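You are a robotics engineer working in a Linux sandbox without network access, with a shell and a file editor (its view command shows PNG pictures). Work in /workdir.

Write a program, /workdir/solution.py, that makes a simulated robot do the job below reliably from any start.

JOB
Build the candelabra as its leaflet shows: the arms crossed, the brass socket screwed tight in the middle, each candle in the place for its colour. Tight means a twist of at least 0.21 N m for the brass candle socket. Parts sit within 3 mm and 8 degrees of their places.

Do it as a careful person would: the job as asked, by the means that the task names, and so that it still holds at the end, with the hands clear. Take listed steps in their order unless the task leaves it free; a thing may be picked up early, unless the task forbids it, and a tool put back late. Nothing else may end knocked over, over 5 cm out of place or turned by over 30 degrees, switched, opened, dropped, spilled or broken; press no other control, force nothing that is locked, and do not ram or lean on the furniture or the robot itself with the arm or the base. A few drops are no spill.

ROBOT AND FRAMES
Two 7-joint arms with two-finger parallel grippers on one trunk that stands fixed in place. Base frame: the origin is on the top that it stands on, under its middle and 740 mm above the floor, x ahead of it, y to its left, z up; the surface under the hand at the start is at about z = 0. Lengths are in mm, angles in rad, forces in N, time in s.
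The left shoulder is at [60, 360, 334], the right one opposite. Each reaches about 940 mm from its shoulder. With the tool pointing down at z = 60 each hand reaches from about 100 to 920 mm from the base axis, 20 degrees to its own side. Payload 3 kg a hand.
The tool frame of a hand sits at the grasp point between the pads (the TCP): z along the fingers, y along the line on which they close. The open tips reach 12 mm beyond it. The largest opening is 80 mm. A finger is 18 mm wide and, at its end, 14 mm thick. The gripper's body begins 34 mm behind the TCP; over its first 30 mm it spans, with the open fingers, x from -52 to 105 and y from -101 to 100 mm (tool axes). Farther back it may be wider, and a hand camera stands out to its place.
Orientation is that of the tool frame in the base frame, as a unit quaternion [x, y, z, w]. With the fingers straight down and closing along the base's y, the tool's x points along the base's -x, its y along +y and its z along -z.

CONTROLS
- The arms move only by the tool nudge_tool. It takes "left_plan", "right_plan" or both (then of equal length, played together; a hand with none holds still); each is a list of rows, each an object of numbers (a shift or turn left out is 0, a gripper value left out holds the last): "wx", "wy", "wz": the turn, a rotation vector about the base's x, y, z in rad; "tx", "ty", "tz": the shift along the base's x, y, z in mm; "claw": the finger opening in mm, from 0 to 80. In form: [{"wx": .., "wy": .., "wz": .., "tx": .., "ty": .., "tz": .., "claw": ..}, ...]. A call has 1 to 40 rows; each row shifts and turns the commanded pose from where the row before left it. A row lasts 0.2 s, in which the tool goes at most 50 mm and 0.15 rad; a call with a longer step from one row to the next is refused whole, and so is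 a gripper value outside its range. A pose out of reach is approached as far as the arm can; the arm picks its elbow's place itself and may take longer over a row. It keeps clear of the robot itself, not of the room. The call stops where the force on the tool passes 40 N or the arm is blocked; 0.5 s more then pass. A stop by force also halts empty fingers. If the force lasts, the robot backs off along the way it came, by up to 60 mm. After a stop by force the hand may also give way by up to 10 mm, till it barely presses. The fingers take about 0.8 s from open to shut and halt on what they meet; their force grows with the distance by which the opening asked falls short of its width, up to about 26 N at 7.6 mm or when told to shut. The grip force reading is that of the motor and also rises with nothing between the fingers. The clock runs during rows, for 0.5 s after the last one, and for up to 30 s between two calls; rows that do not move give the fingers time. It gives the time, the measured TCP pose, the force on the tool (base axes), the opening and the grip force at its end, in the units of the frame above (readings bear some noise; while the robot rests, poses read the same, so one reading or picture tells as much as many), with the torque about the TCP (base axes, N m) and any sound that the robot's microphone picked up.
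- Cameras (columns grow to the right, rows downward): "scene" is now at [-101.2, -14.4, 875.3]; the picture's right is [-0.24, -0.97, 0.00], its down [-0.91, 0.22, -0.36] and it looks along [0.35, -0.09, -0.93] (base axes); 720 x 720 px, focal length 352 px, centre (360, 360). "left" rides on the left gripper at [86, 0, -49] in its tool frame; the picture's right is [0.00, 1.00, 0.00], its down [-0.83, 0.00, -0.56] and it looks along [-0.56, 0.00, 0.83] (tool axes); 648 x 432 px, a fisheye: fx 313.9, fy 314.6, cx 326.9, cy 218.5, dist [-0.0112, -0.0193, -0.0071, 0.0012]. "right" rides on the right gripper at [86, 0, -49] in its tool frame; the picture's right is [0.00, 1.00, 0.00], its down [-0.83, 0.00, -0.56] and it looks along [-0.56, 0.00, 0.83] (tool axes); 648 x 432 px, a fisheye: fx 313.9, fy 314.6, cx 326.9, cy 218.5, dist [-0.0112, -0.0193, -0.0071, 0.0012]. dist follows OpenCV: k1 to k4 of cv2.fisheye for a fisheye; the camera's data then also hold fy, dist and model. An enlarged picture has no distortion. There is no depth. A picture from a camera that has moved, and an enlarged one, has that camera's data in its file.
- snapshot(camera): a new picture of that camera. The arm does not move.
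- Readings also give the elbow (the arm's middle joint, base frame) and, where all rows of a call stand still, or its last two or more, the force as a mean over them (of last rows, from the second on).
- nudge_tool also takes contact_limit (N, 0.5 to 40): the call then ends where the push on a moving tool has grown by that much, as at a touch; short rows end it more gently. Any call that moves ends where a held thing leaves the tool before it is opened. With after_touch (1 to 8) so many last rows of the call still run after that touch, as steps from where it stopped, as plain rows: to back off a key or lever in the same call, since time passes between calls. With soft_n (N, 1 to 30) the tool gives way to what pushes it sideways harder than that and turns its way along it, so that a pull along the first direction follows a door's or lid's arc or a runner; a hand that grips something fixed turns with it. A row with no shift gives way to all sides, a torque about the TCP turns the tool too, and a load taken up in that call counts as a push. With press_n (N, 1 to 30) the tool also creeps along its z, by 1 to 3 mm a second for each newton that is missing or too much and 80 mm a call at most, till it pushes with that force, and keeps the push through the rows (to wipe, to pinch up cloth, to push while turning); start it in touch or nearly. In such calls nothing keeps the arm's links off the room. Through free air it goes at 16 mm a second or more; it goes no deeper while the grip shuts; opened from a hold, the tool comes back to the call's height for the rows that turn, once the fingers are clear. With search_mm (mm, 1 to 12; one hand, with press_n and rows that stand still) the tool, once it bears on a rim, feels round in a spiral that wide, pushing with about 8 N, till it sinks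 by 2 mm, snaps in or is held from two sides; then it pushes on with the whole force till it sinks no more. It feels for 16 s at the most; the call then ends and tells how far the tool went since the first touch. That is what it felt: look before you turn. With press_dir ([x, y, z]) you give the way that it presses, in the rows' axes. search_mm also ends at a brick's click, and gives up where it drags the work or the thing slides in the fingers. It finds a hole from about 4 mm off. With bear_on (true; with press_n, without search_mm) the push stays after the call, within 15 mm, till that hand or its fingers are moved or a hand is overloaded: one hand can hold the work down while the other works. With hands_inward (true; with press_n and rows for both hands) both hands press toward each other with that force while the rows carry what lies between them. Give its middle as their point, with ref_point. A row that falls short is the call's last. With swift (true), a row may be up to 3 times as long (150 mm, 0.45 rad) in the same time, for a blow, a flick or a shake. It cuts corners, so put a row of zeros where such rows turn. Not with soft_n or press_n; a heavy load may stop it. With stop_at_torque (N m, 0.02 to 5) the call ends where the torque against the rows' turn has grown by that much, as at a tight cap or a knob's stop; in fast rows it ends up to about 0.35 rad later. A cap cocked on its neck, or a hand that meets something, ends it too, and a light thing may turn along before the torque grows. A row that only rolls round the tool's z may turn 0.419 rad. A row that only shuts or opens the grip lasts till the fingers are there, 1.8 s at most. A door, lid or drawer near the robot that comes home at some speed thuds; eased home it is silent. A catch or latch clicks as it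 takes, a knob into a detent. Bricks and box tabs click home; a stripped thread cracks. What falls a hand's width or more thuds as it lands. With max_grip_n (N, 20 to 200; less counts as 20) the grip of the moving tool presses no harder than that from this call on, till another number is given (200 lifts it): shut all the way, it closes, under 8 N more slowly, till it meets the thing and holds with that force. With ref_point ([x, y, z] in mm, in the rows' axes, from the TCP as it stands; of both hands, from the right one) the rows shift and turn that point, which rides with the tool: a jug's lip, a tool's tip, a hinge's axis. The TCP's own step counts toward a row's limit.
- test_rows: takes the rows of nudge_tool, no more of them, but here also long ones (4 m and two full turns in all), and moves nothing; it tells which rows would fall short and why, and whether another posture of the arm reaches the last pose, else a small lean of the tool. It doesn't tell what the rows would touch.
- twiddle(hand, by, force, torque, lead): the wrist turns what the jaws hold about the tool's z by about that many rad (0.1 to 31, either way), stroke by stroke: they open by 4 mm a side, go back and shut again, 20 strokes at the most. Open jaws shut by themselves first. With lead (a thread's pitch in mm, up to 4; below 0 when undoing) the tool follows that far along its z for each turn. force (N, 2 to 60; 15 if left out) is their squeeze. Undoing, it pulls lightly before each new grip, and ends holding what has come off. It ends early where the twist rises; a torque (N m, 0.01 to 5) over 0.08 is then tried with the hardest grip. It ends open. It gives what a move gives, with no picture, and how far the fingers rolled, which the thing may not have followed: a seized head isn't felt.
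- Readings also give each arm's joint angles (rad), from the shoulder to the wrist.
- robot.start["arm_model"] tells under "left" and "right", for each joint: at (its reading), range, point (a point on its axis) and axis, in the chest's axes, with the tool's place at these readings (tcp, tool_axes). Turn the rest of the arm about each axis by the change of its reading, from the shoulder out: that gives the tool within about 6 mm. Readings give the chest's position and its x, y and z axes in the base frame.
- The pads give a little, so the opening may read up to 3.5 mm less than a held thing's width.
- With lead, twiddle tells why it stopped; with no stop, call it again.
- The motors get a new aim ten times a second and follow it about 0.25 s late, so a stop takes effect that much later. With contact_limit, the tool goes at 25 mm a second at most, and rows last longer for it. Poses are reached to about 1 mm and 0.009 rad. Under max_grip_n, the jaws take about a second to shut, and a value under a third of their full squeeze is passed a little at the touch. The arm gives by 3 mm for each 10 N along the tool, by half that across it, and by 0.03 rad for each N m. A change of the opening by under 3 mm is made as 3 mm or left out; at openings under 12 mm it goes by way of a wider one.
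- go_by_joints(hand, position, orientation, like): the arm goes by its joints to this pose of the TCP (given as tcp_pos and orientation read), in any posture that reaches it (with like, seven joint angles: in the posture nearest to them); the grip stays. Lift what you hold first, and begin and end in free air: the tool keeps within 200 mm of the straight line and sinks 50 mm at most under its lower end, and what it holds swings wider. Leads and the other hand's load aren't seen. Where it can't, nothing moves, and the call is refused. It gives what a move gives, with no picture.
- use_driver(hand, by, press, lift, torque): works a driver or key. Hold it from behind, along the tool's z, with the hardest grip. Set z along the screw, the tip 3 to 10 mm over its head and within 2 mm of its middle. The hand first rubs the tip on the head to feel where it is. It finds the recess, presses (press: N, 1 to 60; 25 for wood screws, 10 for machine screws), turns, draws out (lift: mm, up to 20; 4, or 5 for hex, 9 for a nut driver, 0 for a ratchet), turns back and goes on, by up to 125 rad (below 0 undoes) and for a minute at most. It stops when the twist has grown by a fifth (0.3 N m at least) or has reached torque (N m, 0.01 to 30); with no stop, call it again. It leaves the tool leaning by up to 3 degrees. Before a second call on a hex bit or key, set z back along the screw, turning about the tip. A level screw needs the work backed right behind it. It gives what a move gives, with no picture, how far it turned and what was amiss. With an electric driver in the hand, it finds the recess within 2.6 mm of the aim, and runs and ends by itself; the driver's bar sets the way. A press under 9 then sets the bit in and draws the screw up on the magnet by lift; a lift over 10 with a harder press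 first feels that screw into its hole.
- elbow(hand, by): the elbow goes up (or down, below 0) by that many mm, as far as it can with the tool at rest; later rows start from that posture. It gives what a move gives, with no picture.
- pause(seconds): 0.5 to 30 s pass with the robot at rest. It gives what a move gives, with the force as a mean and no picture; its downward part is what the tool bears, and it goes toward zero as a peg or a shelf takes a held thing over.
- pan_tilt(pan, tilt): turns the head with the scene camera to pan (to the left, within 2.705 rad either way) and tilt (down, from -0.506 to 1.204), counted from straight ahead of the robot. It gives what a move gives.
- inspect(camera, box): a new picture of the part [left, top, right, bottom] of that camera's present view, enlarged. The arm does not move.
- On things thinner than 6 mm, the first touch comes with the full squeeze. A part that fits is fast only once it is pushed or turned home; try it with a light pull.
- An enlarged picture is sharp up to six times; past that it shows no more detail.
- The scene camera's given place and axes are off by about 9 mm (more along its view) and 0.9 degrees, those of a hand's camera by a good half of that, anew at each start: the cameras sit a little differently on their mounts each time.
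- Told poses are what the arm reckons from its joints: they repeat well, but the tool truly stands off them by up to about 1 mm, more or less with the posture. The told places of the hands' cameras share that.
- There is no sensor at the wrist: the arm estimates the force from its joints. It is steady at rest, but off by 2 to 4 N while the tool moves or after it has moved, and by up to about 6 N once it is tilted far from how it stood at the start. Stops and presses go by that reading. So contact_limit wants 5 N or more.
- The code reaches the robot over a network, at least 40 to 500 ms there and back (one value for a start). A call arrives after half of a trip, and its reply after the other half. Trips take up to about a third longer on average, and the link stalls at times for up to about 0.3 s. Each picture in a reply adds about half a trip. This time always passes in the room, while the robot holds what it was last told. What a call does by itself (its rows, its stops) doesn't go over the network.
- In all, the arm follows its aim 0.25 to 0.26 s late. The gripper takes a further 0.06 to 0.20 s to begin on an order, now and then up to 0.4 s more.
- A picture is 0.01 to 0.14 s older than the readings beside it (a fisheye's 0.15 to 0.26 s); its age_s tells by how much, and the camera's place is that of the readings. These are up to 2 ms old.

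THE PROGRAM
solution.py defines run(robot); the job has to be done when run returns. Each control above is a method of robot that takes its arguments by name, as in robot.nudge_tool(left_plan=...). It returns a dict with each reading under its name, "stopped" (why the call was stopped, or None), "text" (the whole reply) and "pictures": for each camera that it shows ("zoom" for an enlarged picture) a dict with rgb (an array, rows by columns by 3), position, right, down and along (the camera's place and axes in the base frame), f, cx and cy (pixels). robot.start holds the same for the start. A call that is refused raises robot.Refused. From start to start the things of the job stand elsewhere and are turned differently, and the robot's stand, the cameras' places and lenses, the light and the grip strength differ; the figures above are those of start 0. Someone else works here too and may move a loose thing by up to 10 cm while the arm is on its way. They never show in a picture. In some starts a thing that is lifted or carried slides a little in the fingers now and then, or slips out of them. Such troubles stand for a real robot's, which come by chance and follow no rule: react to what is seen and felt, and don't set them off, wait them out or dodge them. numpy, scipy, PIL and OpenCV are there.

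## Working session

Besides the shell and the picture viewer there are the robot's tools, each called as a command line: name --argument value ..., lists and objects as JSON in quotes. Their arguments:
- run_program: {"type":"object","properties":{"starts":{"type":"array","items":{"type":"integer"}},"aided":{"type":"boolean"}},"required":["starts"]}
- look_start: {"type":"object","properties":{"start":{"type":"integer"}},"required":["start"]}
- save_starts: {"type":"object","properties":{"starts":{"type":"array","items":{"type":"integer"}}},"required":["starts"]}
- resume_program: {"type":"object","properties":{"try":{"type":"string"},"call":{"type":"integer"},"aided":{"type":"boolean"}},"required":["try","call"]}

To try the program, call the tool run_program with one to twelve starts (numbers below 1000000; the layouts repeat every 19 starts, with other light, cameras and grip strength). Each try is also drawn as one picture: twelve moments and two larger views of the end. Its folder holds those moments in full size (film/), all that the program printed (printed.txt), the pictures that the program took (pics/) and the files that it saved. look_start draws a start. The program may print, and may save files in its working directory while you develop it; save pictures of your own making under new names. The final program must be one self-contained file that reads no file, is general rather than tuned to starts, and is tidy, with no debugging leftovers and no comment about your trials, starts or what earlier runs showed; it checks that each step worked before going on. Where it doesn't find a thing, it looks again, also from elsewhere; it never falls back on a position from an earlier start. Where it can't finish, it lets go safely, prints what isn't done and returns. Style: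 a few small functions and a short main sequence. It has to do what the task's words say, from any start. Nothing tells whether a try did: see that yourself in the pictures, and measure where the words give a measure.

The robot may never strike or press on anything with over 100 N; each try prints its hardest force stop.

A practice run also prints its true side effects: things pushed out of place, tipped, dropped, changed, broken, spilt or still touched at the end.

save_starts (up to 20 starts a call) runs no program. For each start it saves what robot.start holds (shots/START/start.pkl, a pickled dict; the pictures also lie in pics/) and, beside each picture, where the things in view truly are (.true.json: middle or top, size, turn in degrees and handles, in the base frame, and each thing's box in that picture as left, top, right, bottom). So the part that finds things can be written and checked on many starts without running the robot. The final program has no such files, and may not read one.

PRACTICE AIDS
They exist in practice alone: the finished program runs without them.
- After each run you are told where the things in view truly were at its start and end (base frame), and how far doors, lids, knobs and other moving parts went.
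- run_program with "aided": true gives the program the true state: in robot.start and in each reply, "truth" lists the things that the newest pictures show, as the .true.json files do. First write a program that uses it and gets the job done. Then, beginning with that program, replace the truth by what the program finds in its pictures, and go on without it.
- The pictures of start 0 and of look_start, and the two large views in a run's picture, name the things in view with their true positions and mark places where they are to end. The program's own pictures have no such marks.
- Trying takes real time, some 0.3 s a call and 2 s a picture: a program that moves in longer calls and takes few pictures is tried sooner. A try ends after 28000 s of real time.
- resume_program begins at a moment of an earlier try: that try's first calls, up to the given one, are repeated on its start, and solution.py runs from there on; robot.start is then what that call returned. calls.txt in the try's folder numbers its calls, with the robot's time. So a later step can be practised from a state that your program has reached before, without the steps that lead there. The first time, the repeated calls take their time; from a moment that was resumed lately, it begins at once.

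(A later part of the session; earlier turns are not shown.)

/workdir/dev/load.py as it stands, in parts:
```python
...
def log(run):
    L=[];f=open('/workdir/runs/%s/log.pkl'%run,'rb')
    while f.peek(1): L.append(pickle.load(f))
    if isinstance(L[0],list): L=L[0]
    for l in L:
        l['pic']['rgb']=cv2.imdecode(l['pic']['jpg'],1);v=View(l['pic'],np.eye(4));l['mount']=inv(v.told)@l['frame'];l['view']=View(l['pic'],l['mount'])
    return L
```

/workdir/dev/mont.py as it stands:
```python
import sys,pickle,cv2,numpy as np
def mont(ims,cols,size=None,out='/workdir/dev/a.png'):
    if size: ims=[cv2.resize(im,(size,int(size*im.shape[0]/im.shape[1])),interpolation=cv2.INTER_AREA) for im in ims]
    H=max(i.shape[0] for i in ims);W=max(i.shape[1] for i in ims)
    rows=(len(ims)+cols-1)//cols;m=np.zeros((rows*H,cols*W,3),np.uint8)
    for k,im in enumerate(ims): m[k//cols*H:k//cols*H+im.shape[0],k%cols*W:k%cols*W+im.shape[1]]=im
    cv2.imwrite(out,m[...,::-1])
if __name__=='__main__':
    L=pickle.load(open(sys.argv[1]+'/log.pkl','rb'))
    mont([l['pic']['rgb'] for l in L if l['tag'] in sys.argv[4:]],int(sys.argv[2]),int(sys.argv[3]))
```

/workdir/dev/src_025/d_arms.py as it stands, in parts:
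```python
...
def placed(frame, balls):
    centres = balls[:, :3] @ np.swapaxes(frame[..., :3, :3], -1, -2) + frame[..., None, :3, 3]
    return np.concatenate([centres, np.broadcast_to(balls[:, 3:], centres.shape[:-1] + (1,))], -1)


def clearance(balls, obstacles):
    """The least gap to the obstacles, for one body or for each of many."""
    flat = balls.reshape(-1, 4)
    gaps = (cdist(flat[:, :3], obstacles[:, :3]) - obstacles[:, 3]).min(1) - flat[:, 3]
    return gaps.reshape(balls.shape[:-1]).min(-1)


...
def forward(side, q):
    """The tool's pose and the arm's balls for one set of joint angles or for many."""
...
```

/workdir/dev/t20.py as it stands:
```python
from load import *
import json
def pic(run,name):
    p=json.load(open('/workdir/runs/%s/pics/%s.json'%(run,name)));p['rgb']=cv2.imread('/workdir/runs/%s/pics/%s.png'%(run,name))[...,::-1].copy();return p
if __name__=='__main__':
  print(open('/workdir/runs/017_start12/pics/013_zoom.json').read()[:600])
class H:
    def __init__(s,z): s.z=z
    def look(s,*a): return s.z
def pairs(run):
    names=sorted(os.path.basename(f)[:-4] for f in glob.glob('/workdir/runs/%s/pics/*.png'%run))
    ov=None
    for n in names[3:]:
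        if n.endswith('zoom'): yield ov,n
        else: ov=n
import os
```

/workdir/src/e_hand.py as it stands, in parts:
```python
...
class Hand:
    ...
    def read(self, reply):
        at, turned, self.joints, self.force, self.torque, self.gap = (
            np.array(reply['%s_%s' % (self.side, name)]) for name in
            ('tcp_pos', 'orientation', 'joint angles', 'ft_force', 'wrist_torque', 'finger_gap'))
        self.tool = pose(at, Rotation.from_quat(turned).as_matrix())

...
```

```bash
cd /workdir/dev; ./w 027_start157 110 280 230
```

```text
111 go_by l [461.11 331.07 446.13] -> [461.7 331.0 446.2] F [-0.1 0.2 0.8] gap 80.0 0.1 q [0.1 -0.69 -0.03 2.51 -0.01 1. 0.02] 
112 go_by l [370.72 794.5 584.69] -> [370.4 794.0 584.9] F [-2.0 1.3 -1.7] gap 80.0 0.0 q [-0.93 -0.5 -0.02 2.35 -0.02 0.29 0.02] 
113 go_by r [507.77 -476.58 441.16] -> [507.3 -476.3 441.1] F [-0.3 -0.6 2.1] gap 80.0 0.2 q [-0.23 -0.49 -0.02 2.38 -0.02 0.94 0.01] 
114 go_by r [355.06 -220.41 369.48] -> [354.8 -220.4 369.4] F [0.7 -0.4 0.2] gap 80.0 0.0 q [0.45 -0.48 -0.01 2.41 -0.01 1.56 0.] 
125 go_by r [286.5 -476.68 369.48] -> [286.4 -476.8 369.9] F [0.5 -1.8 -1.2] gap 80.0 0.0 q [-0.43 -0.73 -0.04 2.59 -0.01 1.63 0.03] 
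129 CHECKPOINT 129 surveyed
129 rehearse [310.48 -222.95 0.] yaw -0.093 1.95
129 rehearse [310.48 -222.95 0.] yaw 1.478 1.34
129 SET_ASIDE drip pan [338.66 -338.11 0.]
133 TAKE right drip pan cost 2.4 at [338.66 -338.11] -> [250. 100. 0.]
134 r claw=62.0 -> [286.5 -476.7 369.9] F [0.5 -1.8 -0.8] gap 61.9 0.0 
135 go_by r [340.05 -338.48 66.65] -> [340.3 -338.3 66.9] F [2.3 -1.4 0.3] gap 61.9 0.1 q [0.06 0.11 -0.04 2.76 0.2 0.76 0.1] 
137 fit locate PAN [338.66 -338.24 -0.21] moved [0. -0.13 -0.21] seen 0.86
138 r by=[0. -0.13 -28.21] -> [339.8 -338.6 37.9] F [1.4 -1.7 0.0] gap 61.9 0.1 
139 r cl=10 by=[0. 0. -22.] -> [340.1 -338.6 16.9] F [0.6 0.2 -0.1] gap 61.9 0.1 
140 r claw=0.0 -> [340.2 -338.6 16.8] F [0.5 0.6 0.0] gap 44.5 34.9 
141 r by=[0. 0. 45.] -> [339.2 -338.5 61.0] F [0.8 -0.7 -2.6] gap 44.3 34.6 
142 go_by r [250.72 101.25 116.65] -> [250.4 101.5 116.1] F [-0.4 0.0 -2.5] gap 44.3 34.6 q [1.04 0.45 0.13 2. -0. 1.19 0.13] 
143 go_by r [250.72 101.25 66.65] -> [251.2 101.6 67.2] F [-0.5 1.5 -0.8] gap 44.3 33.8 q [1.11 0.55 0.05 1.99 0.03 1.1 0.09] 
144 r by=[0. 0. -38.] -> [250.9 101.5 28.6] F [1.5 1.0 0.2] gap 44.3 33.7 
145 r cl=8 by=[0. 0. -13.] -> [250.7 101.4 16.6] F [0.2 -0.2 4.3] gap 44.3 34.1 
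146 r claw=58.0 -> [250.6 101.3 16.5] F [0.7 1.0 0.7] gap 58.4 0.1 
147 r by=[0. 0. 51.] -> [250.3 101.3 66.5] F [1.2 1.1 -1.8] gap 58.4 0.1 
147 SET_ASIDE brass socket [348.48 342.17 15.] yaw 0.668 lean 1.571
148 go_by r [642.59 -296.55 310.41] -> [643.2 -295.7 309.9] F [-0.3 1.4 1.2] gap 58.4 0.0 q [0.16 0.03 -0.05 2.17 0.02 0.69 0.04] 
149 go_by r [370.72 -794.5 584.69] -> [369.6 -793.6 585.0] F [0.1 3.2 0.3] gap 58.4 0.1 q [-0.93 -0.5 -0.02 2.35 -0.01 0.3 0.01] 
153 TAKE left brass socket cost 3.7 at [348.48 342.17] -> [397.62 415.7 15.]
154 l claw=66.0 -> [370.5 794.0 584.6] F [-1.2 0.0 -0.1] gap 65.9 0.0 
155 go_by l [362.0 327.35 72.63] -> [362.5 328.1 72.8] F [-2.0 -0.8 0.5] gap 65.9 0.1 q [-0.07 0.11 0.07 2.73 0.43 0.75 0.27] 
157 fit locate BRASS_SOCKET [348.45 341.56 14.64] yaw 0.662 lean 1.571 moved [-0.03 -0.6 -0.36] seen 0.54
158 l by=[-0.11 -0.68 -28.36 -0. 0. -0.01] -> [361.9 327.7 44.3] F [-1.6 0.2 2.1] gap 65.9 0.0 
159 l cl=10 by=[0. 0. -22.] -> [361.9 327.6 22.6] F [-3.7 0.1 -0.2] gap 65.9 0.0 
160 l claw=0.0 -> [361.8 327.6 22.6] F [-3.6 0.0 0.0] gap 39.9 34.8 
161 l by=[0. 0. 45.] -> [361.8 327.3 67.3] F [-0.8 0.1 -1.6] gap 39.9 34.9 
162 go_by l [401.91 396.12 72.63] -> [402.1 395.8 72.6] F [-1.1 -0.6 -0.3] gap 39.9 34.8 q [-0.1 0.22 -0.01 2.55 0.03 0.88 0.01] 
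163 l by=[0. 0. -38.] -> [401.7 396.1 34.0] F [-0.7 -0.1 0.5] gap 39.9 35.1 
164 l cl=8 by=[0. 0. -13.] -> [402.0 396.2 23.1] F [-1.5 -0.5 2.3] gap 39.9 35.1 STOPPED row 6: contact 
165 l claw=62.0 -> [402.0 396.2 23.1] F [-1.5 -0.3 1.4] gap 61.9 0.1 
166 l by=[0. 0. 49.53] -> [401.3 396.0 72.5] F [-2.4 -0.4 -0.8] gap 61.9 0.0 
166 SET_ASIDE brass socket [397.62 415.7 15.] yaw 0.144 lean 1.571
170 TAKE left brass socket cost 3.8 at [397.62 415.7] -> [470. 400. 0.]
171 l claw=66.0 -> [401.3 396.0 72.2] F [-2.4 -0.3 -0.8] gap 65.9 0.0 
172 go_by l [612.26 360.0 357.48] -> [612.0 359.5 357.6] F [-1.1 -1.2 -2.0] gap 65.9 0.0 q [-0.04 -0. 0.04 2. -0. 1.15 0.] 
173 go_by l [512.73 318.32 90.11] -> [512.6 318.5 89.5] F [-0.1 -0.7 2.1] gap 65.9 0.0 q [0.76 0.43 -0.65 2.27 0.29 0.93 0.72] 
174 go_by l [489.56 388.55 133.63] -> [489.5 388.5 133.2] F [-2.7 0.5 -1.0] gap 65.9 0.1 q [1.6 0.87 -1.37 2.53 0.61 0.72 1.42] 
175 go_by l [401.56 388.55 67.63] -> [402.2 388.3 68.2] F [0.0 1.1 -0.3] gap 65.9 0.0 q [1.65 0.81 -1.18 2.76 0.78 0.49 1.43] 
177 fit locate BRASS_SOCKET [398.28 415.5 14.26] yaw 0.150 lean 1.571 moved [0.67 -0.2 -0.74] seen 0.57
178 l by=[0.84 -0.18 -28.74 -0. -0. 0.01] -> [402.9 388.0 38.8] F [-0.7 -0.1 -0.5] gap 65.9 0.1 
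179 l cl=10 by=[0. 0. -22.] -> [402.8 388.4 16.6] F [-1.5 -0.1 0.5] gap 65.9 0.1 
180 l claw=0.0 -> [402.9 388.3 16.6] F [-1.3 -0.1 0.6] gap 29.4 35.1 
181 l by=[0. 0. 45.] -> [402.8 388.3 61.7] F [-1.4 1.0 -1.4] gap 29.4 35.2 
182 go_by l [547.38 387.39 169.82] -> [547.5 387.7 170.4] F [-1.8 0.2 -1.4] gap 29.4 35.4 q [1.49 0.87 -1.4 2.35 0.53 0.83 1.43] 
183 go_by l [456.13 379.02 73.03] -> [456.5 379.2 73.1] F [-0.9 -1.7 -2.0] gap 29.4 35.2 q [0.58 0.6 -0.7 2.16 0.48 1.36 0.89] 
184 go_by l [471.86 401.86 257.44] -> [472.6 402.1 257.7] F [-2.1 -1.1 -0.5] gap 29.4 35.1 q [-0.34 0.29 0.02 1.98 0.41 1.86 0.37] 
185 go_by l [471.86 401.86 77.44] -> [472.4 402.1 77.6] F [-2.9 -0.2 -0.2] gap 29.4 34.5 q [-0.32 0.64 0.02 1.97 0.41 1.56 0.24] 
186 l by=[0. 0. -38.] -> [472.5 402.1 39.6] F [-1.4 0.7 0.3] gap 29.4 34.8 
187 l cl=8 by=[0. 0. -13.] -> [472.7 402.0 27.6] F [-2.9 0.0 3.9] gap 29.4 35.1 
188 l claw=42.0 -> [472.7 402.0 27.6] F [-2.4 0.0 0.7] gap 42.4 0.0 
189 l by=[0. 0. 51.] -> [471.7 401.7 77.3] F [-3.2 -0.2 1.0] gap 42.4 0.0 
189 SET_ASIDE silver socket [190.9 -225.64 0.]
193 TAKE left silver socket cost 1.2 at [190.9 -225.64] -> [350. 60. 0.]
194 go_by l [471.62 401.27 186.78] -> [471.8 401.6 186.8] F [-2.8 0.0 0.2] gap 42.4 0.0 q [-0.33 0.41 0.01 2.01 0.41 1.73 0.32] 
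195 go_by l [612.26 360.0 357.48] -> [612.9 359.7 357.3] F [-2.4 -1.1 0.3] gap 42.4 0.1 q [-0.05 0. 0.05 2. 0. 1.15 -0.] 
196 go_by l [278.9 -225.64 145.0] -> [279.0 -226.3 144.4] F [-1.1 0.8 -0.7] gap 42.4 0.1 q [1.15 0.47 0.07 1.92 -0.05 0.75 -0.85] 
197 go left {'position': [190.9 -225.64 79.0]} REFUSED it found no way there; nothing moved
198 l by=[-88. -0. -66.] -> [197.9 -225.9 83.4] F [-3.1 -1.5 1.1] gap 42.4 0.1 left hand out of reach approached as far as the arm can: row 4 (row 4: the arm would meet the other arm; short by 8.0 mm and 0.0 rad)
200 fit locate SILVER_SOCKET [191.28 -224.1 -0.24] moved [0.38 1.53 -0.24] seen 0.66
201 l by=[-6.62 1.8 -32.64] -> [190.9 -224.7 50.6] F [-1.6 -0.3 1.8] gap 42.4 0.1 
202 l cl=10 by=[0. 0. -22.] -> [191.1 -224.5 29.5] F [-2.2 -0.1 1.3] gap 42.4 0.0 
203 l claw=0.0 -> [191.8 -224.4 29.5] F [-2.4 -1.8 1.4] gap 27.1 35.4 
204 l by=[0. 0. 45.] -> [191.7 -224.1 73.8] F [-0.2 0.2 -0.9] gap 27.1 34.9 
205 go left {'position': [190.71 -224.53 124.48]} REFUSED it found no way there; nothing moved
206 l by=[-0.57 -0.43 50.72] -> [191.6 -224.1 73.6] F [-0.2 0.2 -0.9] gap 27.1 35.0 left hand out of reach approached as far as the arm can: row 1 (row 1: the arm would meet the other arm; short by 25.0 mm and 0.017 rad)
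206 PRINT Setback: the left arm did not get through
206 RECOVER 
206 CHECKPOINT 206 recover
208 go_by l [230.6 -223.53 102.93] -> [231.1 -223.6 102.8] F [-2.8 -0.1 -1.0] gap 27.1 34.4 q [1.44 0.51 -0.15 2. 0.13 0.64 -0.9] 
209 go left {'position': [190.6 -223.53 252.93]} REFUSED it found no way there; nothing moved
210 l by=[-40. 0. 150.] -> [205.4 -228.4 194.2] F [-1.5 -1.1 -0.7] gap 27.1 34.8 left hand out of reach approached as far as the arm can: row 4 (row 4: the arm would meet the other arm; short by 9.0 mm and 0.0 rad)
210 PRINT Setback: the left arm did not get through
210 RECOVER 
210 CHECKPOINT 210 recover
212 go_by l [403.29 -72.6 357.48] -> [403.8 -72.5 357.2] F [-2.0 -1.4 -0.7] gap 27.1 35.0 q [0.98 0. -0.09 2. 0. 1.15 -0.01] 
213 go_by l [261.39 -219.11 370.14] -> [260.6 -220.1 369.9] F [-1.2 -1.6 -0.2] gap 27.1 35.1 q [1.18 0.28 -0.04 1.59 0.32 1.45 1.] 
215 fit fit_foot peg [309.9 -222.88 -0.02] yaw 1.478 lean 0.006 moved [-0.58 0.07 -0.02] seen 0.67
217 go_by l [281.89 -212.15 183.0] -> [281.8 -212.6 182.5] F [-1.7 1.1 -0.9] gap 27.1 34.8 q [1.19 0.38 0.02 1.96 -0. 0.8 0.84] 
219 fit orient_stem peg [311.31 -223.84 0.03] yaw 1.266 moved [1.41 -0.96 0.03] seen 0.12
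221 go_by l [403.29 -72.6 357.48] -> [403.2 -73.0 357.3] F [-2.2 -0.5 -0.8] gap 27.1 35.6 q [0.93 0. -0.03 2. 0. 1.15 0.] 
222 go_by l [321.44 -195.19 183.0] -> [320.9 -195.4 183.3] F [-0.4 0.3 -0.9] gap 27.1 34.7 q [1.08 0.38 0.06 1.97 -0.02 0.8 -0.82] 
224 fit orient_stem peg [309.41 -226.18 0.1] yaw 1.147 moved [-0.49 -3.3 0.1] seen 0.11
226 go_by l [298.08 -195.31 183.0] -> [298.1 -196.3 182.6] F [-0.4 -0.1 -0.4] gap 27.1 34.9 q [1.07 0.35 0.1 2. -0.05 0.79 0.03] 
228 fit orient_stem peg [306.68 -225.87 0.] yaw 1.386 moved [-3.22 -2.99 0.] seen 0.10
230 go_by l [322.69 -235.5 213.0] -> [322.5 -235.5 213.5] F [-1.2 -1.0 -1.0] gap 27.1 34.8 q [1.09 0.43 0.07 1.79 -0.04 0.92 1.61] 
231 go_by l [282.69 -235.5 183.0] -> [282.5 -236.0 182.8] F [-1.5 -0.7 1.0] gap 27.1 34.7 q [1.13 0.43 0.09 1.87 -0.05 0.84 1.67] 
233 fit orient_stem peg [311.68 -221.62 -0.08] yaw 1.878 moved [1.78 1.26 -0.08] seen 0.14
235 go_by l [403.29 -72.6 357.48] -> [403.4 -72.7 357.6] F [0.0 -2.4 -2.1] gap 27.1 35.0 q [0.84 0. 0.07 2. 0. 1.15 0.] 
236 go_by l [337.81 -211.87 183.0] -> [337.1 -212.7 183.0] F [-1.2 0.9 -0.3] gap 27.1 35.2 q [0.98 0.44 0.15 1.87 -0.09 0.84 -1.59] 
238 fit orient_stem peg [306.92 -223.36 0.02] yaw 1.984 moved [-2.98 -0.48 0.02] seen 0.12
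240 go_by l [403.29 -72.6 357.48] -> [403.3 -73.2 357.1] F [-2.3 0.7 -0.6] gap 27.1 35.1 q [0.84 0. 0.06 2. 0. 1.15 -2.] 
241 go_by l [294.57 -248.66 233.0] -> [294.8 -248.9 233.3] F [-2.5 1.3 -1.8] gap 27.1 34.6 q [0.26 0.82 1.19 1.72 -0.82 1.2 -3.58] 
242 go_by l [294.57 -248.66 183.0] -> [294.2 -249.3 183.3] F [-0.8 -0.2 0.1] gap 27.1 34.7 q [0.34 0.8 1.04 1.75 -0.79 1.07 -3.59] 
244 fit orient_stem peg [310.51 -221.11 -0.09] yaw 1.057 moved [0.6 1.77 -0.09] seen 0.19
244 PRINT Setback: could not tell how the foot is turned
244 RECOVER 
244 CHECKPOINT 244 recover
246 go_by l [341.92 -185.47 370.14] -> [341.9 -186.2 370.4] F [-1.0 -0.6 -1.7] gap 27.1 35.1 q [0.34 0.51 1.1 1.54 -0.71 1.62 -0.78] 
248 fit fit_foot peg [311.09 -224.09 -0.74] yaw 1.478 lean 0.015 moved [1.19 -1.21 -0.74] seen 0.63
250 go_by l [283.07 -213.39 183.0] -> [282.9 -213.7 182.9] F [-1.3 -0.6 -0.6] gap 27.1 34.4 q [0.26 0.69 1.05 1.92 -0.72 0.98 1.29] 
252 fit orient_stem peg [313.04 -225.4 -0.04] yaw 1.169 moved [1.95 -1.31 -0.04] seen 0.15
254 go_by l [322.18 -213.69 212.78] -> [322.1 -213.9 212.4] F [-1.5 1.3 -1.4] gap 27.1 35.3 q [0.25 0.65 1.03 1.84 -0.65 1.03 1.18] 
255 go_by l [322.61 -196.39 183.0] -> [322.7 -196.6 182.8] F [-0.7 -0.5 -0.1] gap 27.1 35.2 q [0.22 0.66 1.02 1.92 -0.69 0.97 -0.39] 
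257 fit orient_stem peg [313.74 -226.56 -0.08] yaw 1.679 moved [2.65 -2.47 -0.08] seen 0.11
259 go_by l [299.24 -196.53 183.0] -> [298.8 -196.9 183.3] F [-0.4 0.7 0.4] gap 27.1 34.9 q [0.26 0.61 0.99 1.96 -0.64 0.93 0.41] 
261 fit orient_stem peg [314.08 -226.28 0.04] yaw 1.780 moved [2.98 -2.19 0.04] seen 0.09
263 go_by l [323.89 -236.74 213.0] -> [323.5 -237.0 213.3] F [-2.4 0.7 -1.9] gap 27.1 35.6 q [0.51 0.57 0.75 1.76 -0.45 0.99 1.86] 
264 go_by l [283.89 -236.74 183.0] -> [284.2 -237.7 183.3] F [-0.8 0.0 0.0] gap 27.1 35.1 q [0.51 0.59 0.79 1.84 -0.52 0.93 1.96] 
266 fit orient_stem peg [312.98 -223.24 -0.02] yaw 1.957 moved [1.89 0.86 -0.02] seen 0.15
268 go_by l [324.35 -236.94 212.77] -> [324.5 -238.0 213.0] F [-1.4 1.1 -1.4] gap 27.1 34.5 q [0.55 0.55 0.69 1.76 -0.41 0.98 1.84] 
269 go_by l [338.99 -213.05 183.0] -> [338.2 -213.9 182.8] F [-1.0 0.4 -2.3] gap 27.1 34.6 q [0.41 0.6 0.79 1.84 -0.53 0.93 -1.31] 
271 fit orient_stem peg [307.96 -222.08 0.1] yaw 2.179 moved [-3.13 2.01 0.1] seen 0.21
273 go_by l [338.18 -213.65 232.4] -> [338.1 -214.3 232.1] F [-1.7 -0.8 -1.4] gap 27.1 34.7 q [0.41 0.51 0.8 1.81 -0.43 1. -1.37] 
274 go_by l [295.78 -249.89 183.0] -> [295.2 -250.4 182.7] F [1.1 0.3 -1.0] gap 27.1 35.5 q [0.35 0.81 1.04 1.74 -0.79 1.07 -3.58] 
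276 fit orient_stem peg [311.11 -222.75 -0.02] yaw 1.142 moved [0.02 1.35 -0.02] seen 0.17
276 PRINT Setback: could not tell how the foot is turned
276 RECOVER 
276 CHECKPOINT 276 recover
278 go_by l [292.23 -178.61 370.14] -> [291.9 -179.5 370.0] F [-2.3 -0.1 -1.0] gap 27.1 34.4 q [0.35 0.58 1.1 1.45 -0.42 1.77 0.29] 
280 fit fit_foot peg [310.54 -222.86 0.18] yaw 1.478 lean 0.007 moved [-0.55 1.23 0.18] seen 0.65
```

```bash
cd /workdir/runs; grep -l "other arm" 02*/log.txt | head -20; grep -h "other arm" 02*/log.txt | cut -c1-260 | head -30; grep -c "did not get through" 02[3-7]*/log.txt | grep -v ":0"
```

```text
021_start46/log.txt
022_start55/log.txt
027_start0/log.txt
027_start157/log.txt
 613  911.7| nudge l rows=8 by=[-144.    0. -108.   -0.    0.    0.] -> [160.0, -201.8, 80.8] F [-0.1, 1.9, 0.6] T [-0.07, 0.02, 0.12] gap 62.0 0.1   left hand out of reach, approached as far as the arm can: row 7 (row 7: the arm would meet the other arm; shor
 176  249.4| nudge r rows=4 by=[ -0.55   0.1  109.73   0.    -0.     0.  ] -> [166.4, 247.5, 159.8] F [-0.9, -2.5, -0.6] T [0.2, -0.09, -0.05] gap 24.9 37.1   right hand out of reach, approached as far as the arm can: row 4 (row 4: the arm would meet the other
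 401  480.6| nudge l rows=3 by=[ -0.  -0. -60.  -0.   0.  -0.] -> [245.9, -208.3, 175.2] F [2.0, 0.6, -0.4] T [0.04, 0.24, 0.0] gap 61.9 0.0   left hand out of reach, approached as far as the arm can: row 1 (row 1: the arm would meet the other arm; short by 14
 198  236.5| nudge l rows=4 by=[-88.  -0. -66.   0.   0.  -0.] -> [197.9, -225.9, 83.4] F [-3.1, -1.5, 1.1] T [0.27, -0.28, 0.03] gap 42.4 0.1   left hand out of reach, approached as far as the arm can: row 4 (row 4: the arm would meet the other arm; short by 
 206  245.2| nudge l rows=2 by=[-0.57 -0.43 50.72 -0.    0.   -0.  ] -> [191.6, -224.1, 73.6] F [-0.2, 0.2, -0.9] T [0.02, -0.04, -0.06] gap 27.1 35.0   left hand out of reach, approached as far as the arm can: row 1 (row 1: the arm would meet the other arm; s
 210  247.9| nudge l rows=6 by=[-40.   0. 150.   0.  -0.   0.] -> [205.4, -228.4, 194.2] F [-1.5, -1.1, -0.7] T [0.27, -0.15, -0.13] gap 27.1 34.8   left hand out of reach, approached as far as the arm can: row 4 (row 4: the arm would meet the other arm; short
023_start103/log.txt:1
023_start109/log.txt:2
024_start122/log.txt:1
024_start128/log.txt:1
024_start131/log.txt:2
026_start4/log.txt:4
026_start9/log.txt:1
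027_start0/log.txt:1
027_start157/log.txt:2
027_start160/log.txt:1
```

```bash
cd /workdir/dev; ./w 027_start160 560 580 250; ./w 027_start0 345 404 230
```

```text
560 r claw=0.0 -> [156.9 -522.9 14.5] F [-0.9 1.1 -0.4] gap 44.1 31.3 
561 r by=[0. 0. 45.] -> [157.0 -523.4 59.6] F [-0.7 1.6 -1.8] gap 44.1 31.3 
562 go right {'position': [300.99 -522.99 167.67]} REFUSED it found no way there; nothing moved
563 go right {'position': [273.14 -617.54 138.33]} REFUSED it found no way there; nothing moved
564 go right {'position': [228.79 -591.37 94.76]} REFUSED it found no way there; nothing moved
565 r by=[72.15 -68.4 35.52 -0.3 -0.08 -0.02] -> [228.6 -591.8 95.0] F [-3.8 0.4 -1.4] gap 44.1 30.9 
566 go right {'position': [273.14 -617.54 138.33]} REFUSED it found no way there; nothing moved
567 r by=[44.35 -26.17 43.57 -0.11 -0.03 -0.06] -> [273.6 -617.0 138.3] F [-1.3 0.3 -3.1] gap 44.1 31.6 
568 go right {'position': [300.99 -522.99 167.67]} REFUSED it found no way there; nothing moved
569 go right {'position': [294.1 -595.44 161.64]} REFUSED it found no way there; nothing moved
570 r by=[20.96 22.1 23.31 0.11 0.02 -0.03] -> [294.0 -594.9 161.6] F [-1.4 -0.2 -2.2] gap 44.1 30.9 
571 go right {'position': [300.99 -522.99 167.67]} REFUSED it found no way there; nothing moved
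572 r by=[6.9 72.45 6.03 0.3 0.06 0.1] -> [300.1 -533.6 165.9] F [-0.4 0.2 -1.1] gap 44.1 30.8 right hand out of reach approached as far as the arm can: row 4 (row 4: joint 5 6 at its end (1 is at the shoulder); short by 10.0 mm and 0.052 rad)
572 PRINT Setback: the right arm did not get through
572 RECOVER 
572 CHECKPOINT 572 recover
574 go right {'position': [388.91 -533.66 232.06]} REFUSED it found no way there; nothing moved
575 go right {'position': [479.57 -554.57 213.66]} REFUSED it found no way there; nothing moved
576 go_by r [425.19 -519.88 173.25] -> [424.6 -519.6 172.9] F [-2.3 1.5 -1.7] gap 44.1 30.8 q [0.76 -0.05 -1.42 2.57 -2.37 -0.18 -0.36] 
577 go_by r [479.57 -554.57 213.66] -> [479.7 -554.1 213.9] F [-1.0 2.0 -1.4] gap 44.1 30.6 q [0.62 -0.24 -1.23 2.62 -1.84 0.18 -0.89] 
578 go_by r [388.91 -533.66 232.06] -> [388.5 -533.8 231.9] F [-0.4 -0.3 -2.0] gap 44.1 30.4 q [0.5 -0.71 -1.02 2.73 -0.79 0.96 -1.97] 
579 go_by r [215.97 -54.55 369.46] -> [216.1 -54.0 368.9] F [-0.7 1.2 -0.6] gap 44.1 31.4 q [1.36 -0.44 -0.23 2.37 -0.07 1.56 0.09] 
345 go_by l [270.34 -194.15 170.25] -> [270.4 -194.6 170.5] F [0.8 -3.1 -0.5] gap 62.3 0.0 q [1.25 0.46 -0.06 1.83 0.07 1.1 -2.41] 
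346 go left {'position': [180.08 -148.84 176.65]} REFUSED it found no way there; nothing moved
347 go_by l [224.58 -172.7 171.57] -> [224.2 -172.3 172.2] F [1.0 -1.1 -0.5] gap 62.3 0.1 q [1.28 0.43 -0.03 1.86 0.09 1.22 -2.68] 
348 go left {'position': [180.08 -148.84 176.65]} REFUSED it found no way there; nothing moved
349 l by=[-44.5 23.86 5.07 0.04 0.17 -0.28] -> [179.6 -149.3 176.8] F [1.4 -2.6 1.7] gap 62.3 0.2 
350 go left {'position': [180.08 -148.84 116.65]} REFUSED it found no way there; nothing moved
351 l by=[0. 0. -60.] -> [180.2 -149.6 116.4] F [1.3 -1.8 0.8] gap 62.3 0.1 
352 go left {'position': [180.08 -148.84 66.65]} REFUSED it found no way there; nothing moved
353 l by=[-0. -0. -50.] -> [180.1 -148.9 66.2] F [1.2 0.2 3.3] gap 62.3 0.0 
355 fit locate PAN [178.75 -147.61 0.05] moved [-0.61 -0.02 0.05] seen 0.86
356 l by=[-0.61 -0.02 -27.95] -> [179.9 -149.2 38.2] F [2.3 -2.7 1.0] gap 62.3 0.1 
357 l cl=10 by=[0. 0. -22.] -> [179.5 -149.3 16.3] F [-0.2 -2.5 2.0] gap 62.3 0.0 
358 l claw=0.0 -> [179.5 -149.3 16.4] F [-0.1 -2.5 2.1] gap 0.0 18.5 
359 l claw=62.0 -> [179.5 -149.2 16.3] F [-0.1 -2.5 2.0] gap 61.9 0.0 
359 PRINT Setback: the fingers missed the drip pan
359 RECOVER 
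359 CHECKPOINT 359 recover
360 l by=[0. 0. 49.95] -> [179.1 -149.0 66.6] F [0.3 -1.6 -0.3] gap 61.9 0.0 
362 go_by l [178.93 -149.52 176.48] -> [178.5 -149.8 176.8] F [1.0 -0.5 0.7] gap 61.9 0.0 q [0.91 0.43 0.43 1.9 -0.04 1.33 -2.83] 
363 go_by l [403.29 -72.6 357.48] -> [403.4 -72.1 357.6] F [2.1 -1.6 0.6] gap 61.9 0.0 q [0.79 0. 0.11 2. 0. 1.15 -2.] 
364 go_by l [341.63 -184.66 369.76] -> [341.4 -184.3 369.7] F [2.3 -2.0 0.7] gap 61.9 0.1 q [0.86 0.46 0.31 1.32 -0.11 1.74 0.07] 
366 fit fit_foot peg [363.93 -227.61 -0.98] yaw 1.766 lean 0.006 moved [-0.57 0.03 -0.98] seen 0.52
368 go_by l [363.93 -227.61 183.0] -> [364.0 -227.8 182.8] F [1.0 -1.0 0.9] gap 61.9 0.1 q [0.84 0.52 0.29 1.75 -0.18 0.89 0.92] 
370 fit orient_arm LONG_ARM [363.76 -227.42 63.67] yaw 1.843 moved [-0.17 0.2 -0.23] seen 0.57
371 fit orient_arm SHORT_ARM [363.71 -227.19 98.45] yaw -2.866 moved [-0.21 0.43 -0.45] seen 0.45
371 FILL 5 drip pan
372 go_by l [355.73 220.25 369.76] -> [355.3 220.5 369.4] F [-0.1 -2.4 0.8] gap 61.9 0.1 q [0.79 -0.51 -0.3 2.41 -0.11 1.57 0.14] 
376 go_by l [287.03 477.12 369.76] -> [286.6 477.4 370.0] F [0.7 -2.1 -1.1] gap 61.9 0.0 q [-0.14 -0.76 -0.27 2.58 -0.13 1.65 0.18] 
380 go_by l [157.01 172.91 369.76] -> [157.2 172.8 369.3] F [1.2 -1.3 1.0] gap 61.9 0.0 q [1.31 -0.9 -0.17 2.68 -0.09 1.71 0.14] 
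385 go_by l [459.84 325.44 447.6] -> [460.3 325.8 447.9] F [2.1 -1.3 -0.8] gap 61.9 0.1 q [0.17 -0.7 -0.08 2.51 -0.04 1. 0.07] 
386 go_by l [370.72 794.5 584.69] -> [370.3 794.1 585.1] F [3.6 -4.0 1.7] gap 61.9 0.2 q [-0.94 -0.5 -0.01 2.35 -0.01 0.31 0.] 
387 go_by r [507.31 -477.04 440.67] -> [506.9 -477.0 441.0] F [-0.2 -0.3 1.0] gap 38.2 0.0 q [-0.23 -0.5 -0.02 2.38 -0.01 0.93 0.01] 
388 go_by r [355.41 -221.89 369.72] -> [355.1 -221.7 369.3] F [-0.7 -0.2 1.0] gap 38.2 0.1 q [0.46 -0.48 -0.02 2.42 -0.01 1.56 0.01] 
391 SET_ASIDE drip pan [246.44 -208.35 0.]
392 go_by r [507.55 -476.91 440.21] -> [507.7 -477.6 439.9] F [0.9 -0.5 1.0] gap 38.2 0.1 q [-0.24 -0.49 -0.02 2.38 -0.01 0.93 0.] 
393 go_by r [370.72 -794.5 584.69] -> [370.6 -794.9 584.8] F [1.0 0.1 2.7] gap 38.2 0.0 q [-0.94 -0.5 -0.01 2.35 -0.01 0.3 0.] 
397 TAKE left drip pan cost 2.4 at [246.44 -208.35] -> [270. 0. 0.]
398 go_by l [612.26 360.0 357.48] -> [612.6 359.6 356.9] F [2.4 -0.6 -0.4] gap 61.9 0.1 q [-0.06 0. 0.06 2. 0. 1.15 -0.01] 
399 go_by l [245.73 -208.54 175.65] -> [245.7 -208.4 175.1] F [1.9 0.5 -0.5] gap 61.9 0.1 q [1.28 0.35 0.02 2.02 -0.37 0.8 -1.31] 
400 go left {'position': [245.73 -208.54 115.65]} REFUSED it found no way there; nothing moved
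401 l by=[-0. -0. -60.] -> [245.9 -208.3 175.2] F [2.0 0.6 -0.4] gap 61.9 0.0 left hand out of reach approached as far as the arm can: row 1 (row 1: the arm would meet the other arm; short by 14.0 mm and 0.0 rad)
401 PRINT Setback: the left arm did not get through
401 RECOVER 
401 CHECKPOINT 401 recover
403 go_by l [315.25 -228.46 369.76] -> [315.1 -228.7 369.5] F [0.4 0.4 -0.4] gap 61.9 0.1 q [1.02 0.38 0.07 1.45 0.28 1.49 1.03] 
```

```bash
cd /workdir/dev; cat load.py | head -20; cat > t71.py <<'E'
from load import *
import re,glob
rows=[]
for f in sorted(glob.glob('/workdir/runs/02[1-7]*/log.txt')):
    L=open(f).read().split('\n')
    for i,l in enumerate(L):
        m=re.search(r'go_by ([lr]) .* q \[(.*?)\]',l)
        if not m: continue
        side={'l':'left','r':'right'}[m[1]];q=np.array(m[2].split(),float)
        other='left' if side=='right' else 'right'
        tool,arm=forward(side,q)
        if tool[1,3]*SIDES[side]>-60: continue
        nxt=' '.join(L[i+1:i+3])
        ob=np.vstack([forward(other,PARKED)[1],np.r_[SHOULDER*(1,-SIDES[other],1),125]])
        rows.append((clearance(arm[1:2],COLUMNS[other]),clearance(arm[1:2],ob),clearance(arm,ob),clearance(placed(tool,PALM),ob),clearance(placed(tool,PALM),COLUMNS[other]),f.split('/')[-2],l.split('|')[0].split()[0],'OTHER' if 'other arm' in nxt else 'refused' if 'REFUSED' in L[i+1] else '',tool[:3,3].round()))
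rows.sort(key=lambda r:r[1])
for r in rows[:40]: print(np.round(r[:5]),*r[5:])
print(len(rows))
E
python t71.py
```

```text
import glob,sys,pickle,numpy as np,cv2,types
sys.path.insert(0,'/workdir/dev')
from mont import mont
np.set_printoptions(suppress=True,precision=2,linewidth=170)
for f in sorted(glob.glob('/workdir/src/*.py')): exec(compile(open(f).read(),f,'exec'),globals())
def overlay(view,items,size=None,crop=None):
    im=view.rgb.copy()
    for (shape,frame),col in zip(items,[(0,255,0),(255,0,255),(255,255,0),(0,255,255)]*9):
        for u in model_edges(shape,frame,view)[2]: cv2.circle(im,(int(u[0]*16),int(u[1]*16)),24,col,-1,cv2.LINE_AA,4)
    return im
def mountof(m): return pose(m[:3],turn(m[3:]))
def log(run):
    L=[];f=open('/workdir/runs/%s/log.pkl'%run,'rb')
    while f.peek(1): L.append(pickle.load(f))
    if isinstance(L[0],list): L=L[0]
    for l in L:
        l['pic']['rgb']=cv2.imdecode(l['pic']['jpg'],1);v=View(l['pic'],np.eye(4));l['mount']=inv(v.told)@l['frame'];l['view']=View(l['pic'],l['mount'])
    return L
[75. 51. 17. 47. 27.] 024_start120 202  [286. 160.  75.]
[88. 55. 17. 50. 52.] 024_start122 206  [ 85. -69.  69.]
[90. 58. 18. 55. 56.] 021_start46 222  [ 88. -67.  69.]
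[91. 58. 18. 54. 56.] 023_start103 295  [ 89. -69.  69.]
[100.  59.  45.  43.  66.] 027_start1 667  [248. -68. 106.]
[96. 59. 59. 28. 42.] 021_start46 230  [211. -86.  67.]
[100.  60.  49.  16.  38.] 021_start46 231  [ 290. -160.  115.]
[99. 66. 19. 41. 42.] 021_start41 244  [ 210. -296.   79.]
[106.  66.  21.  47.  44.] 021_start45 137  [168. 144.  69.]
[107.  67.  20.  61.  67.] 023_start103 302  [125. -68.  94.]
[102.  68.  19.  45.  46.] 027_start155 327  [ 217. -296.   81.]
[108.  68.  20.  63.  70.] 021_start46 221  [128. -65.  99.]
[102.  70.  20.  47.  46.] 026_start3 431  [ 216. -294.   75.]
[109.  70.  23.  52.  48.] 024_start121 149  [174. 142.  69.]
[99. 70. 51. 43. 40.] 021_start46 232  [ 291. -160.   66.]
[99. 70. 51. 44. 40.] 023_start103 303  [ 293. -160.   67.]
[110.  71.  26.  75.  91.] 022_start51 276 refused [231. -84.  89.]
[114.  71.  36.  24.  52.] 024_start122 518 refused [ 226. -254.  129.]
[85. 72. 12. 65. 39.] 021_start42 571  [ 282. -382.   66.]
[108.  72.  54.  32.  48.] 021_start46 178  [ 6. 89. 67.]
[108.  72.  54.  32.  48.] 023_start103 243  [ 6. 89. 67.]
[116.  73.  37.  22.  51.] 027_start160 517 refused [ 229. -259.  136.]
[112.  73.  43.  60.  79.] 022_start51 274 refused [234. -90.  74.]
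[106.  73.  24.  52.  45.] 024_start125 176  [221. 329.  65.]
[115.  73.  29.  44.  79.] 027_start157 208 OTHER [ 227. -224.  104.]
[99. 75. 12. 80. 43.] 026_start7 171  [245. 333.  72.]
[114.  76.  29.  49.  48.] 023_start96 656  [245. 240.  77.]
[88. 76. 16. 66. 39.] 023_start99 585  [ 282. -380.   65.]
[113.  76.  27.  55.  85.] 026_start16 534  [258. 255.  71.]
[114.  77.  38.  40.  40.] 021_start47 152  [225. 235.  72.]
[120.  77.  41.   4.  44.] 027_start0 362  [ 178. -149.  178.]
[114.  78.  39.  40.  40.] 026_start9 166  [225. 233.  71.]
[115.  78.  18.  76.  73.] 023_start110 358  [307. 313.  67.]
[121.  78.  29.  43.  45.] 021_start43 250  [ 192. -223.  122.]
[118.  78.  28.  50.  46.] 027_start153 693  [ 265. -255.   80.]
[94. 79. 17. 87. 39.] 023_start98 200  [237. 330.  63.]
[122.  79.  37.   7.  40.] 021_start43 241 refused [ 189. -228.  193.]
[114.  79.  60.  22.  41.] 022_start55 580  [ 168. -207.   63.]
[118.  79.  28.  50.  46.] 021_start39 634  [ 265. -256.   80.]
[91. 79. 21. 66. 37.] 027_start156 552  [ 279. -378.   62.]
3089
```

```bash
cd /workdir/dev; ./w 027_start2 374 420 200; ls ../runs/027_start2/film
```

```text
374 l claw=62.0 -> [569.8 356.4 64.0] F [-0.3 -1.9 2.7] gap 61.8 0.1 
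374 INJECT flip drip pan [569.8 356.4 64.]
374 PRINT Setback: injected
374 RECOVER 
374 CHECKPOINT 374 recover
375 l by=[0. 0. 50.] -> [569.9 356.0 113.7] F [1.7 -1.9 -0.1] gap 61.8 0.1 
377 go_by l [329.6 52.39 370.2] -> [329.8 52.3 370.2] F [3.6 0.3 1.1] gap 61.8 0.1 q [0.65 -0.23 0.19 2.18 0.03 1.54 -0.04] 
379 fit fit_foot peg [361.02 15.2 -0.99] yaw 0.254 lean 0.006 moved [-0.29 -0.62 -0.99] seen 0.52
381 go_by l [361.02 15.2 183.0] -> [360.7 15.4 182.8] F [2.4 -0.4 2.0] gap 61.8 0.0 q [0.59 -0.02 0.27 2.53 0. 0.63 0.8] 
383 fit orient_arm LONG_ARM [361.2 15.49 63.86] yaw 0.299 moved [0.18 0.28 -0.04] seen 0.51
384 fit orient_arm SHORT_ARM [361.09 15.79 99.04] yaw 1.822 moved [0.06 0.59 0.14] seen 0.55
384 FILL 5 drip pan
385 go_by l [356.29 220.81 370.2] -> [356.7 221.3 370.2] F [1.3 -1.7 -0.5] gap 61.8 0.2 q [0.45 -0.48 -0.02 2.41 -0. 1.56 0.] 
388 SET_ASIDE drip pan [569.74 369.06 9.] lean 3.142
392 TAKE left drip pan cost 3.8 at [569.74 369.06] -> [570. 360. 57.]
393 go_by l [569.74 371.41 66.31] -> [570.4 372.3 65.9] F [1.4 -3.7 2.8] gap 61.8 0.1 q [-0.34 0.56 0.07 2.12 0.98 1.07 0.53] 
395 fit locate PAN [569.99 368.18 9.68] lean 3.142 moved [0.25 -0.89 0.68] seen 0.89
396 l by=[0.25 -0.89 -27.32] -> [570.1 370.7 39.2] F [1.0 -3.0 3.2] gap 61.8 0.0 
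397 l cl=10 by=[0. 0. -22.] -> [570.1 370.5 16.5] F [2.3 -1.7 1.9] gap 61.8 0.1 
398 l claw=0.0 -> [570.1 370.6 16.4] F [2.3 -1.6 1.9] gap 43.7 25.0 
399 l by=[0. 0. 45.] -> [569.7 370.4 61.5] F [1.8 -2.1 0.2] gap 43.7 24.6 
400 go_by l [403.29 792.6 357.48] -> [404.5 792.0 357.8] F [2.1 0.4 -0.1] gap 43.7 25.0 q [-0.85 0. -0.05 2. 0. 1.15 0.] 
401 go_by l [502.04 613.19 108.0] -> [501.4 613.7 108.2] F [2.7 -1.3 0.8] gap 43.7 24.8 q [-1.11 0.46 0.53 2.12 0.03 0.94 -0.98] 
402 go_by l [535.04 483.83 68.38] -> [535.2 484.1 68.2] F [0.6 -1.2 -0.1] gap 43.7 24.9 q [-1.24 0.7 0.82 2.17 0.04 0.85 -1.46] 
403 go_by l [570.0 367.65 107.69] -> [570.4 368.0 108.2] F [1.0 -0.9 -1.8] gap 43.7 25.0 q [-1.38 0.95 1.11 2.24 0.02 0.74 -1.92] 
404 l by=[0. 0. -38.] -> [569.8 368.0 70.0] F [1.8 -1.6 1.6] gap 43.7 24.7 
405 l cl=8 by=[0. 0. -13.] -> [569.7 368.0 56.6] F [1.8 -1.8 3.3] gap 43.7 24.6 
406 l claw=58.9 -> [569.7 368.1 56.6] F [1.9 -1.8 3.7] gap 58.9 0.1 
407 l by=[0. 0. 51.] -> [569.4 368.3 107.2] F [1.8 -0.9 0.5] gap 58.9 0.1 
408 go_by l [356.29 220.81 370.2] -> [355.8 221.4 370.3] F [3.5 0.0 0.4] gap 58.9 0.0 q [-0.71 -0.87 0.9 2.38 0.46 1.73 -0.58] 
413 go_by l [396.26 221.35 400.32] -> [396.8 221.8 400.3] F [1.0 0.1 0.2] gap 58.9 0.2 q [-0.78 -0.72 0.92 2.22 0.39 1.74 -0.52] 
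414 go_by l [286.92 477.91 370.2] -> [286.7 477.9 370.8] F [1.0 -0.9 0.2] gap 58.9 0.0 q [-1.35 -0.96 0.67 2.56 0.36 1.75 -0.53] 
418 go_by l [326.82 477.63 400.56] -> [327.5 477.5 400.1] F [0.6 -2.4 -0.5] gap 58.9 0.0 q [-1.32 -0.82 0.67 2.41 0.34 1.77 -0.42] 
419 go_by l [157.8 173.02 370.2] -> [158.5 172.8 369.8] F [2.6 -0.7 0.6] gap 58.9 0.1 q [0.6 -0.96 0.37 2.67 0.19 1.74 -0.31] 
00_0s.png
01_37s.png
02_88s.png
03_125s.png
04_184s.png
05_293s.png
06_405s.png
07_619s.png
08_725s.png
09_848s.png
10_1050s.png
11_1207s.png
```

```bash
cd /workdir/dev; grep -n "blob" ../runs/027_start2/log.txt | sed -n '22,60p' | cut -c1-120; ls ../runs/027_start2/pics | sed -n '1,400p' | tr '\n' ' ' | cut -c1-100; ls ../runs/027_start2/pics | wc -l; cat t66.py
```

```text
72: 111  119.2|    blob [222.99 171.71] 0.0 ('long arm', '[219.61 166.28   0.  ] yaw 1.920 lean 0.000', '0.56')
73: 112  119.2|    blob [278.44 377.35] 0.0 ('brass socket', '[301.02 379.72  15.  ] yaw -1.489 lean 1.571', '0.58')
74: 113  119.2|    blob [319.99 258.86] 0.0 ('long bead', '[320.09 259.35   0.  ] yaw 0.000 lean 0.000', '0.80')
75: 114  119.2|    blob [334.3  183.85] 0.0 ('drip pan', '[336.3  182.91   0.  ] yaw 0.000 lean 0.000', '0.82')
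77: 115  119.2|    blob [442.27 249.8 ] 0.0 ('rack', '[440.01 250.41   0.  ] yaw 1.689 lean 0.000', '0.70')
78: 116  119.2|    blob [468.25 465.05] 0.0 ('round bead', '[470.2  466.45   0.  ] yaw 0.000 lean 0.000', '0.56')
79: 117  119.2|    blob [566.21 235.13] 0.0 ('short arm', '[573.82 236.39   0.  ] yaw 1.382 lean 0.000', '0.49')
80: 118  119.2|    blob [557.2  47.8] 0.0 ('silver socket', '[543.86  60.43   0.  ] yaw -0.000 lean 0.000', '0.57')
377: 388  506.9|    blob [562.3  365.34] 0.0 ('drip pan', '[569.74 369.06   9.  ] yaw -0.000 lean 3.142', '0.59')
395: 411  540.1|    blob [574.29 353.81] 0.0 None
401: 422  552.9|    blob [ 1.71 11.57] 0.0 None
402: 423  552.9|    blob [-17.12  -7.87] 0.0 None
409: 436  575.2|    blob [ 12.59 -12.55] 0.0 None
413: 443  587.8|    blob [573.09 353.79] 0.7 None
414: 444  587.8|    blob [ 66.19 276.88] 0.7 None
416: 449  592.3|    blob [ 57.07 449.91] 0.7 None
418: 454  597.8|    blob [ 60.67 271.78] 0.7 None
419: 455  597.8|    blob [10.9  23.59] 0.7 None
424: 463  609.9|    blob [  60.9  -269.53] 0.7 None
426: 468  614.4|    blob [  60.62 -274.28] 0.7 None
427: 469  614.4|    blob [  61.62 -443.88] 0.7 None
433: 481  631.8|    blob [ 62.22 267.23] 0.7 None
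434: 482  631.8|    blob [629.91  13.37] 0.7 None
435: 483  631.8|    blob [571.31 346.73] 0.7 None
436: 484  631.8|    blob [578.07 364.01] 0.7 None
438: 489  637.3|    blob [ 58.79 272.67] 0.7 None
439: 490  637.3|    blob [576.38 349.43] 0.7 None
440: 491  637.3|    blob [ 65.48 443.14] 0.7 None
442: 496  643.3|    blob [-0.98 37.7 ] 0.7 None
443: 497  643.3|    blob [ 50.35 268.71] 0.7 None
447: 504  653.4|    blob [  59.75 -446.72] 0.7 None
448: 505  653.4|    blob [  67.9  -277.06] 0.7 None
460: 522  670.4|    blob [  55.01 -445.01] 0.0 None
461: 523  670.4|    blob [ 103.99 -340.52] 0.0 None
463: 528  678.0|    blob [ 406.99 -202.53] 0.0 None
468: 535  688.8|    blob [567.84 344.33] 0.0 None
469: 536  688.8|    blob [577.74 362.94] 0.0 None
471: 540  693.3|    blob [576.21 348.55] 0.0 None
473: 544  698.3|    blob [ 2.63 27.53] 0.0 None
000_left.json 000_left.png 000_right.json 000_right.png 000_scene.json 000_scene.png 008_right.json 
634
from t63 import *
def load(run,n):
    c=cell_of(run,n);c.views=[]
    for d in pickle.load(open('/workdir/runs/%s/ck/views%d.pk'%(run,n),'rb')):
        d['pic']['rgb']=cv2.imdecode(d['pic']['jpg'],1);v=View(d['pic'],np.eye(4));v=View(d['pic'],inv(v.told)@d['frame']);v.cover=d['cover'];c.views.append(v)
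    return c
def strip(c,pts,at,n=5):
    ims=[]
    for v in sorted(c.views,key=lambda v:-unit(v.eye-at)[2]):
        u=v.project(at)
        if not v.shows(u): continue
        im=cv2.resize(v.rgb,None,fx=2,fy=2,interpolation=cv2.INTER_CUBIC)
        if len(ims)%2==0:
            for p in pts[::2]: im[tuple(np.clip((v.project(p)*2+.5).astype(int)[::-1],0,(863,1295)))]=(0,255,0)
        im=cv2.copyMakeBorder(im,100,100,100,100,0);x,y=(u*2).astype(int);ims.append(im[y:y+200,x:x+200])
    return np.hstack(ims[:n]+[0*ims[0]]*(n-len(ims)))
if __name__=='__main__':
    rows=[]
    for run,n in(('026_start3',754),('026_start3',1294),('026_start3',1410),('026_start3',1511),('026_start4',837)):
        c=load(run,n);pts=lump(c);print(n,len(c.views),len(pts),pts.mean(0),'gap to parts %.0f'%clearance(np.insert(pts,3,0,1),np.vstack([p.balls() for p in c.parts])));rows.append(strip(c,pts,pts.mean(0)))
    cv2.imwrite('a.png',np.vstack(rows)[...,::-1])
```

```bash
cd /workdir/dev; ls ../runs/027_start2/pics | grep -E '^(40[89]|41|44[0-4])' | tr '\n' ' '; cat ../runs/027_start2/pics/$(ls ../runs/027_start2/pics | grep -E '^44[23].*json' | head -1); cat t37.py | head -30; head -20 t63.py; ls ../runs/027_start2/ck
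```

```text
from mock import *
import mock
def cell_at(run,n):
    k=int(run.split('start')[1]);paths=sorted(glob.glob('/workdir/runs/%s/ck/*.pkl'%run),key=lambda p:int(p.split('/')[-1][:-4]))
    p=next(p for p in paths if int(p.split('/')[-1][:-4])>=n);st=pickle.load(open(p,'rb'));r=Fake(k);c=Cell(r);r.cell=c;c.room=st['room']
    c.parts=[Part(getattr(mock,n),f,None if s is None else STEPS[s]) for n,f,s in st['parts']]
    for h in c.hands:
        r.q[h.side]=PARKED;r.tool[h.side]=forward(h.side,PARKED)[0];h.read(r.reply());h.aim=h.tool
    return c
def ht(T): return np.array([np.arctan2(T[0,1]*-1,T[1,1]),np.arcsin(np.clip(T[2,0],-1,1))*-1])
if __name__=='__main__':
  for run,n,at in(('022_start51',802,(457,-24)),('022_start52',131,(37,143)),('022_start56',445,(387,-59)),('022_start56',209,(161,-380)),('022_start56',306,(287,-83)),('022_start57',792,(616,-153)),('022_start59',1312,(367,-104)),('022_start67',100,(92,-465)),('022_start53',1122,(138,320))):
    c=cell_at(run,n);p=min(c.parts,key=lambda p:norm(p.middle()[:2]-at));t=time.time()
    print(run,p.kind.name,p.middle().round(),'lean %.2f'%lean_of(p.frame),'pick %.1f'%pick_cost(c,p,TILTS,c.hands),'handholds',[len(picks(c,h,p,handholds(p))) for h in c.hands],end=' ')
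    m=plan_towing(c,p);print(m and (m.hand.side,round(float(m.cost),1),ht(p.frame@m.grasp),(m.goal-p.frame)[:2,3]),'%.0f s'%(time.time()-t))
from t20 import *
import types
def cell_of(run,n,drop=None):
    st=pickle.load(open('/workdir/runs/%s/ck/%d.pkl'%(run,n),'rb'));c=Cell.__new__(Cell);c.room=st['room']
    c.parts=[Part(globals()[k],f,None if s is None else STEPS[s]) for k,f,s in st['parts']];c.st=st;return c
def views(c,run,a,b):
    c.views=[]
    for f in glob.glob('/workdir/runs/%s/pics/*t.png'%run):
        name=os.path.basename(f)[:-4];n,side=name.split('_')
        if a<=int(n)<=b:
            h=c.st['hands'][side=='left'];v=View(pic(run,name),h['mount']);v.cover=placed(v.told@inv(h['camera']),np.vstack([fingers(45),PALM[:13]]));c.views.append(v)
def show(c,pts,at):
    ims=[]
    for v in c.views:
        u=v.project(at)
        if not v.shows(u): continue
        im=cv2.resize(v.rgb,None,fx=3,fy=3,interpolation=cv2.INTER_CUBIC)
        for p in pts: cv2.circle(im,tuple(map(int,v.project(p)*3+1)),1,(0,255,0) if p[2]<30 else (255,0,0),-1)
        im=cv2.copyMakeBorder(im,200,200,200,200,0);x,y=(u*3).astype(int);ims.append(im[y:y+400,x:x+400])
    ims=ims[:6]+[0*ims[0]]*(6-len(ims));cv2.imwrite('a.png',np.vstack([np.hstack(ims[:3]),np.hstack(ims[3:6])])[...,::-1])
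119.pkl
374.pkl
505.pkl
607.pkl
710.pkl
823.pkl
923.pkl
views607.pk
views710.pk
views823.pk
views923.pkcat: ../runs/027_start2/pics/: Is a directory
```

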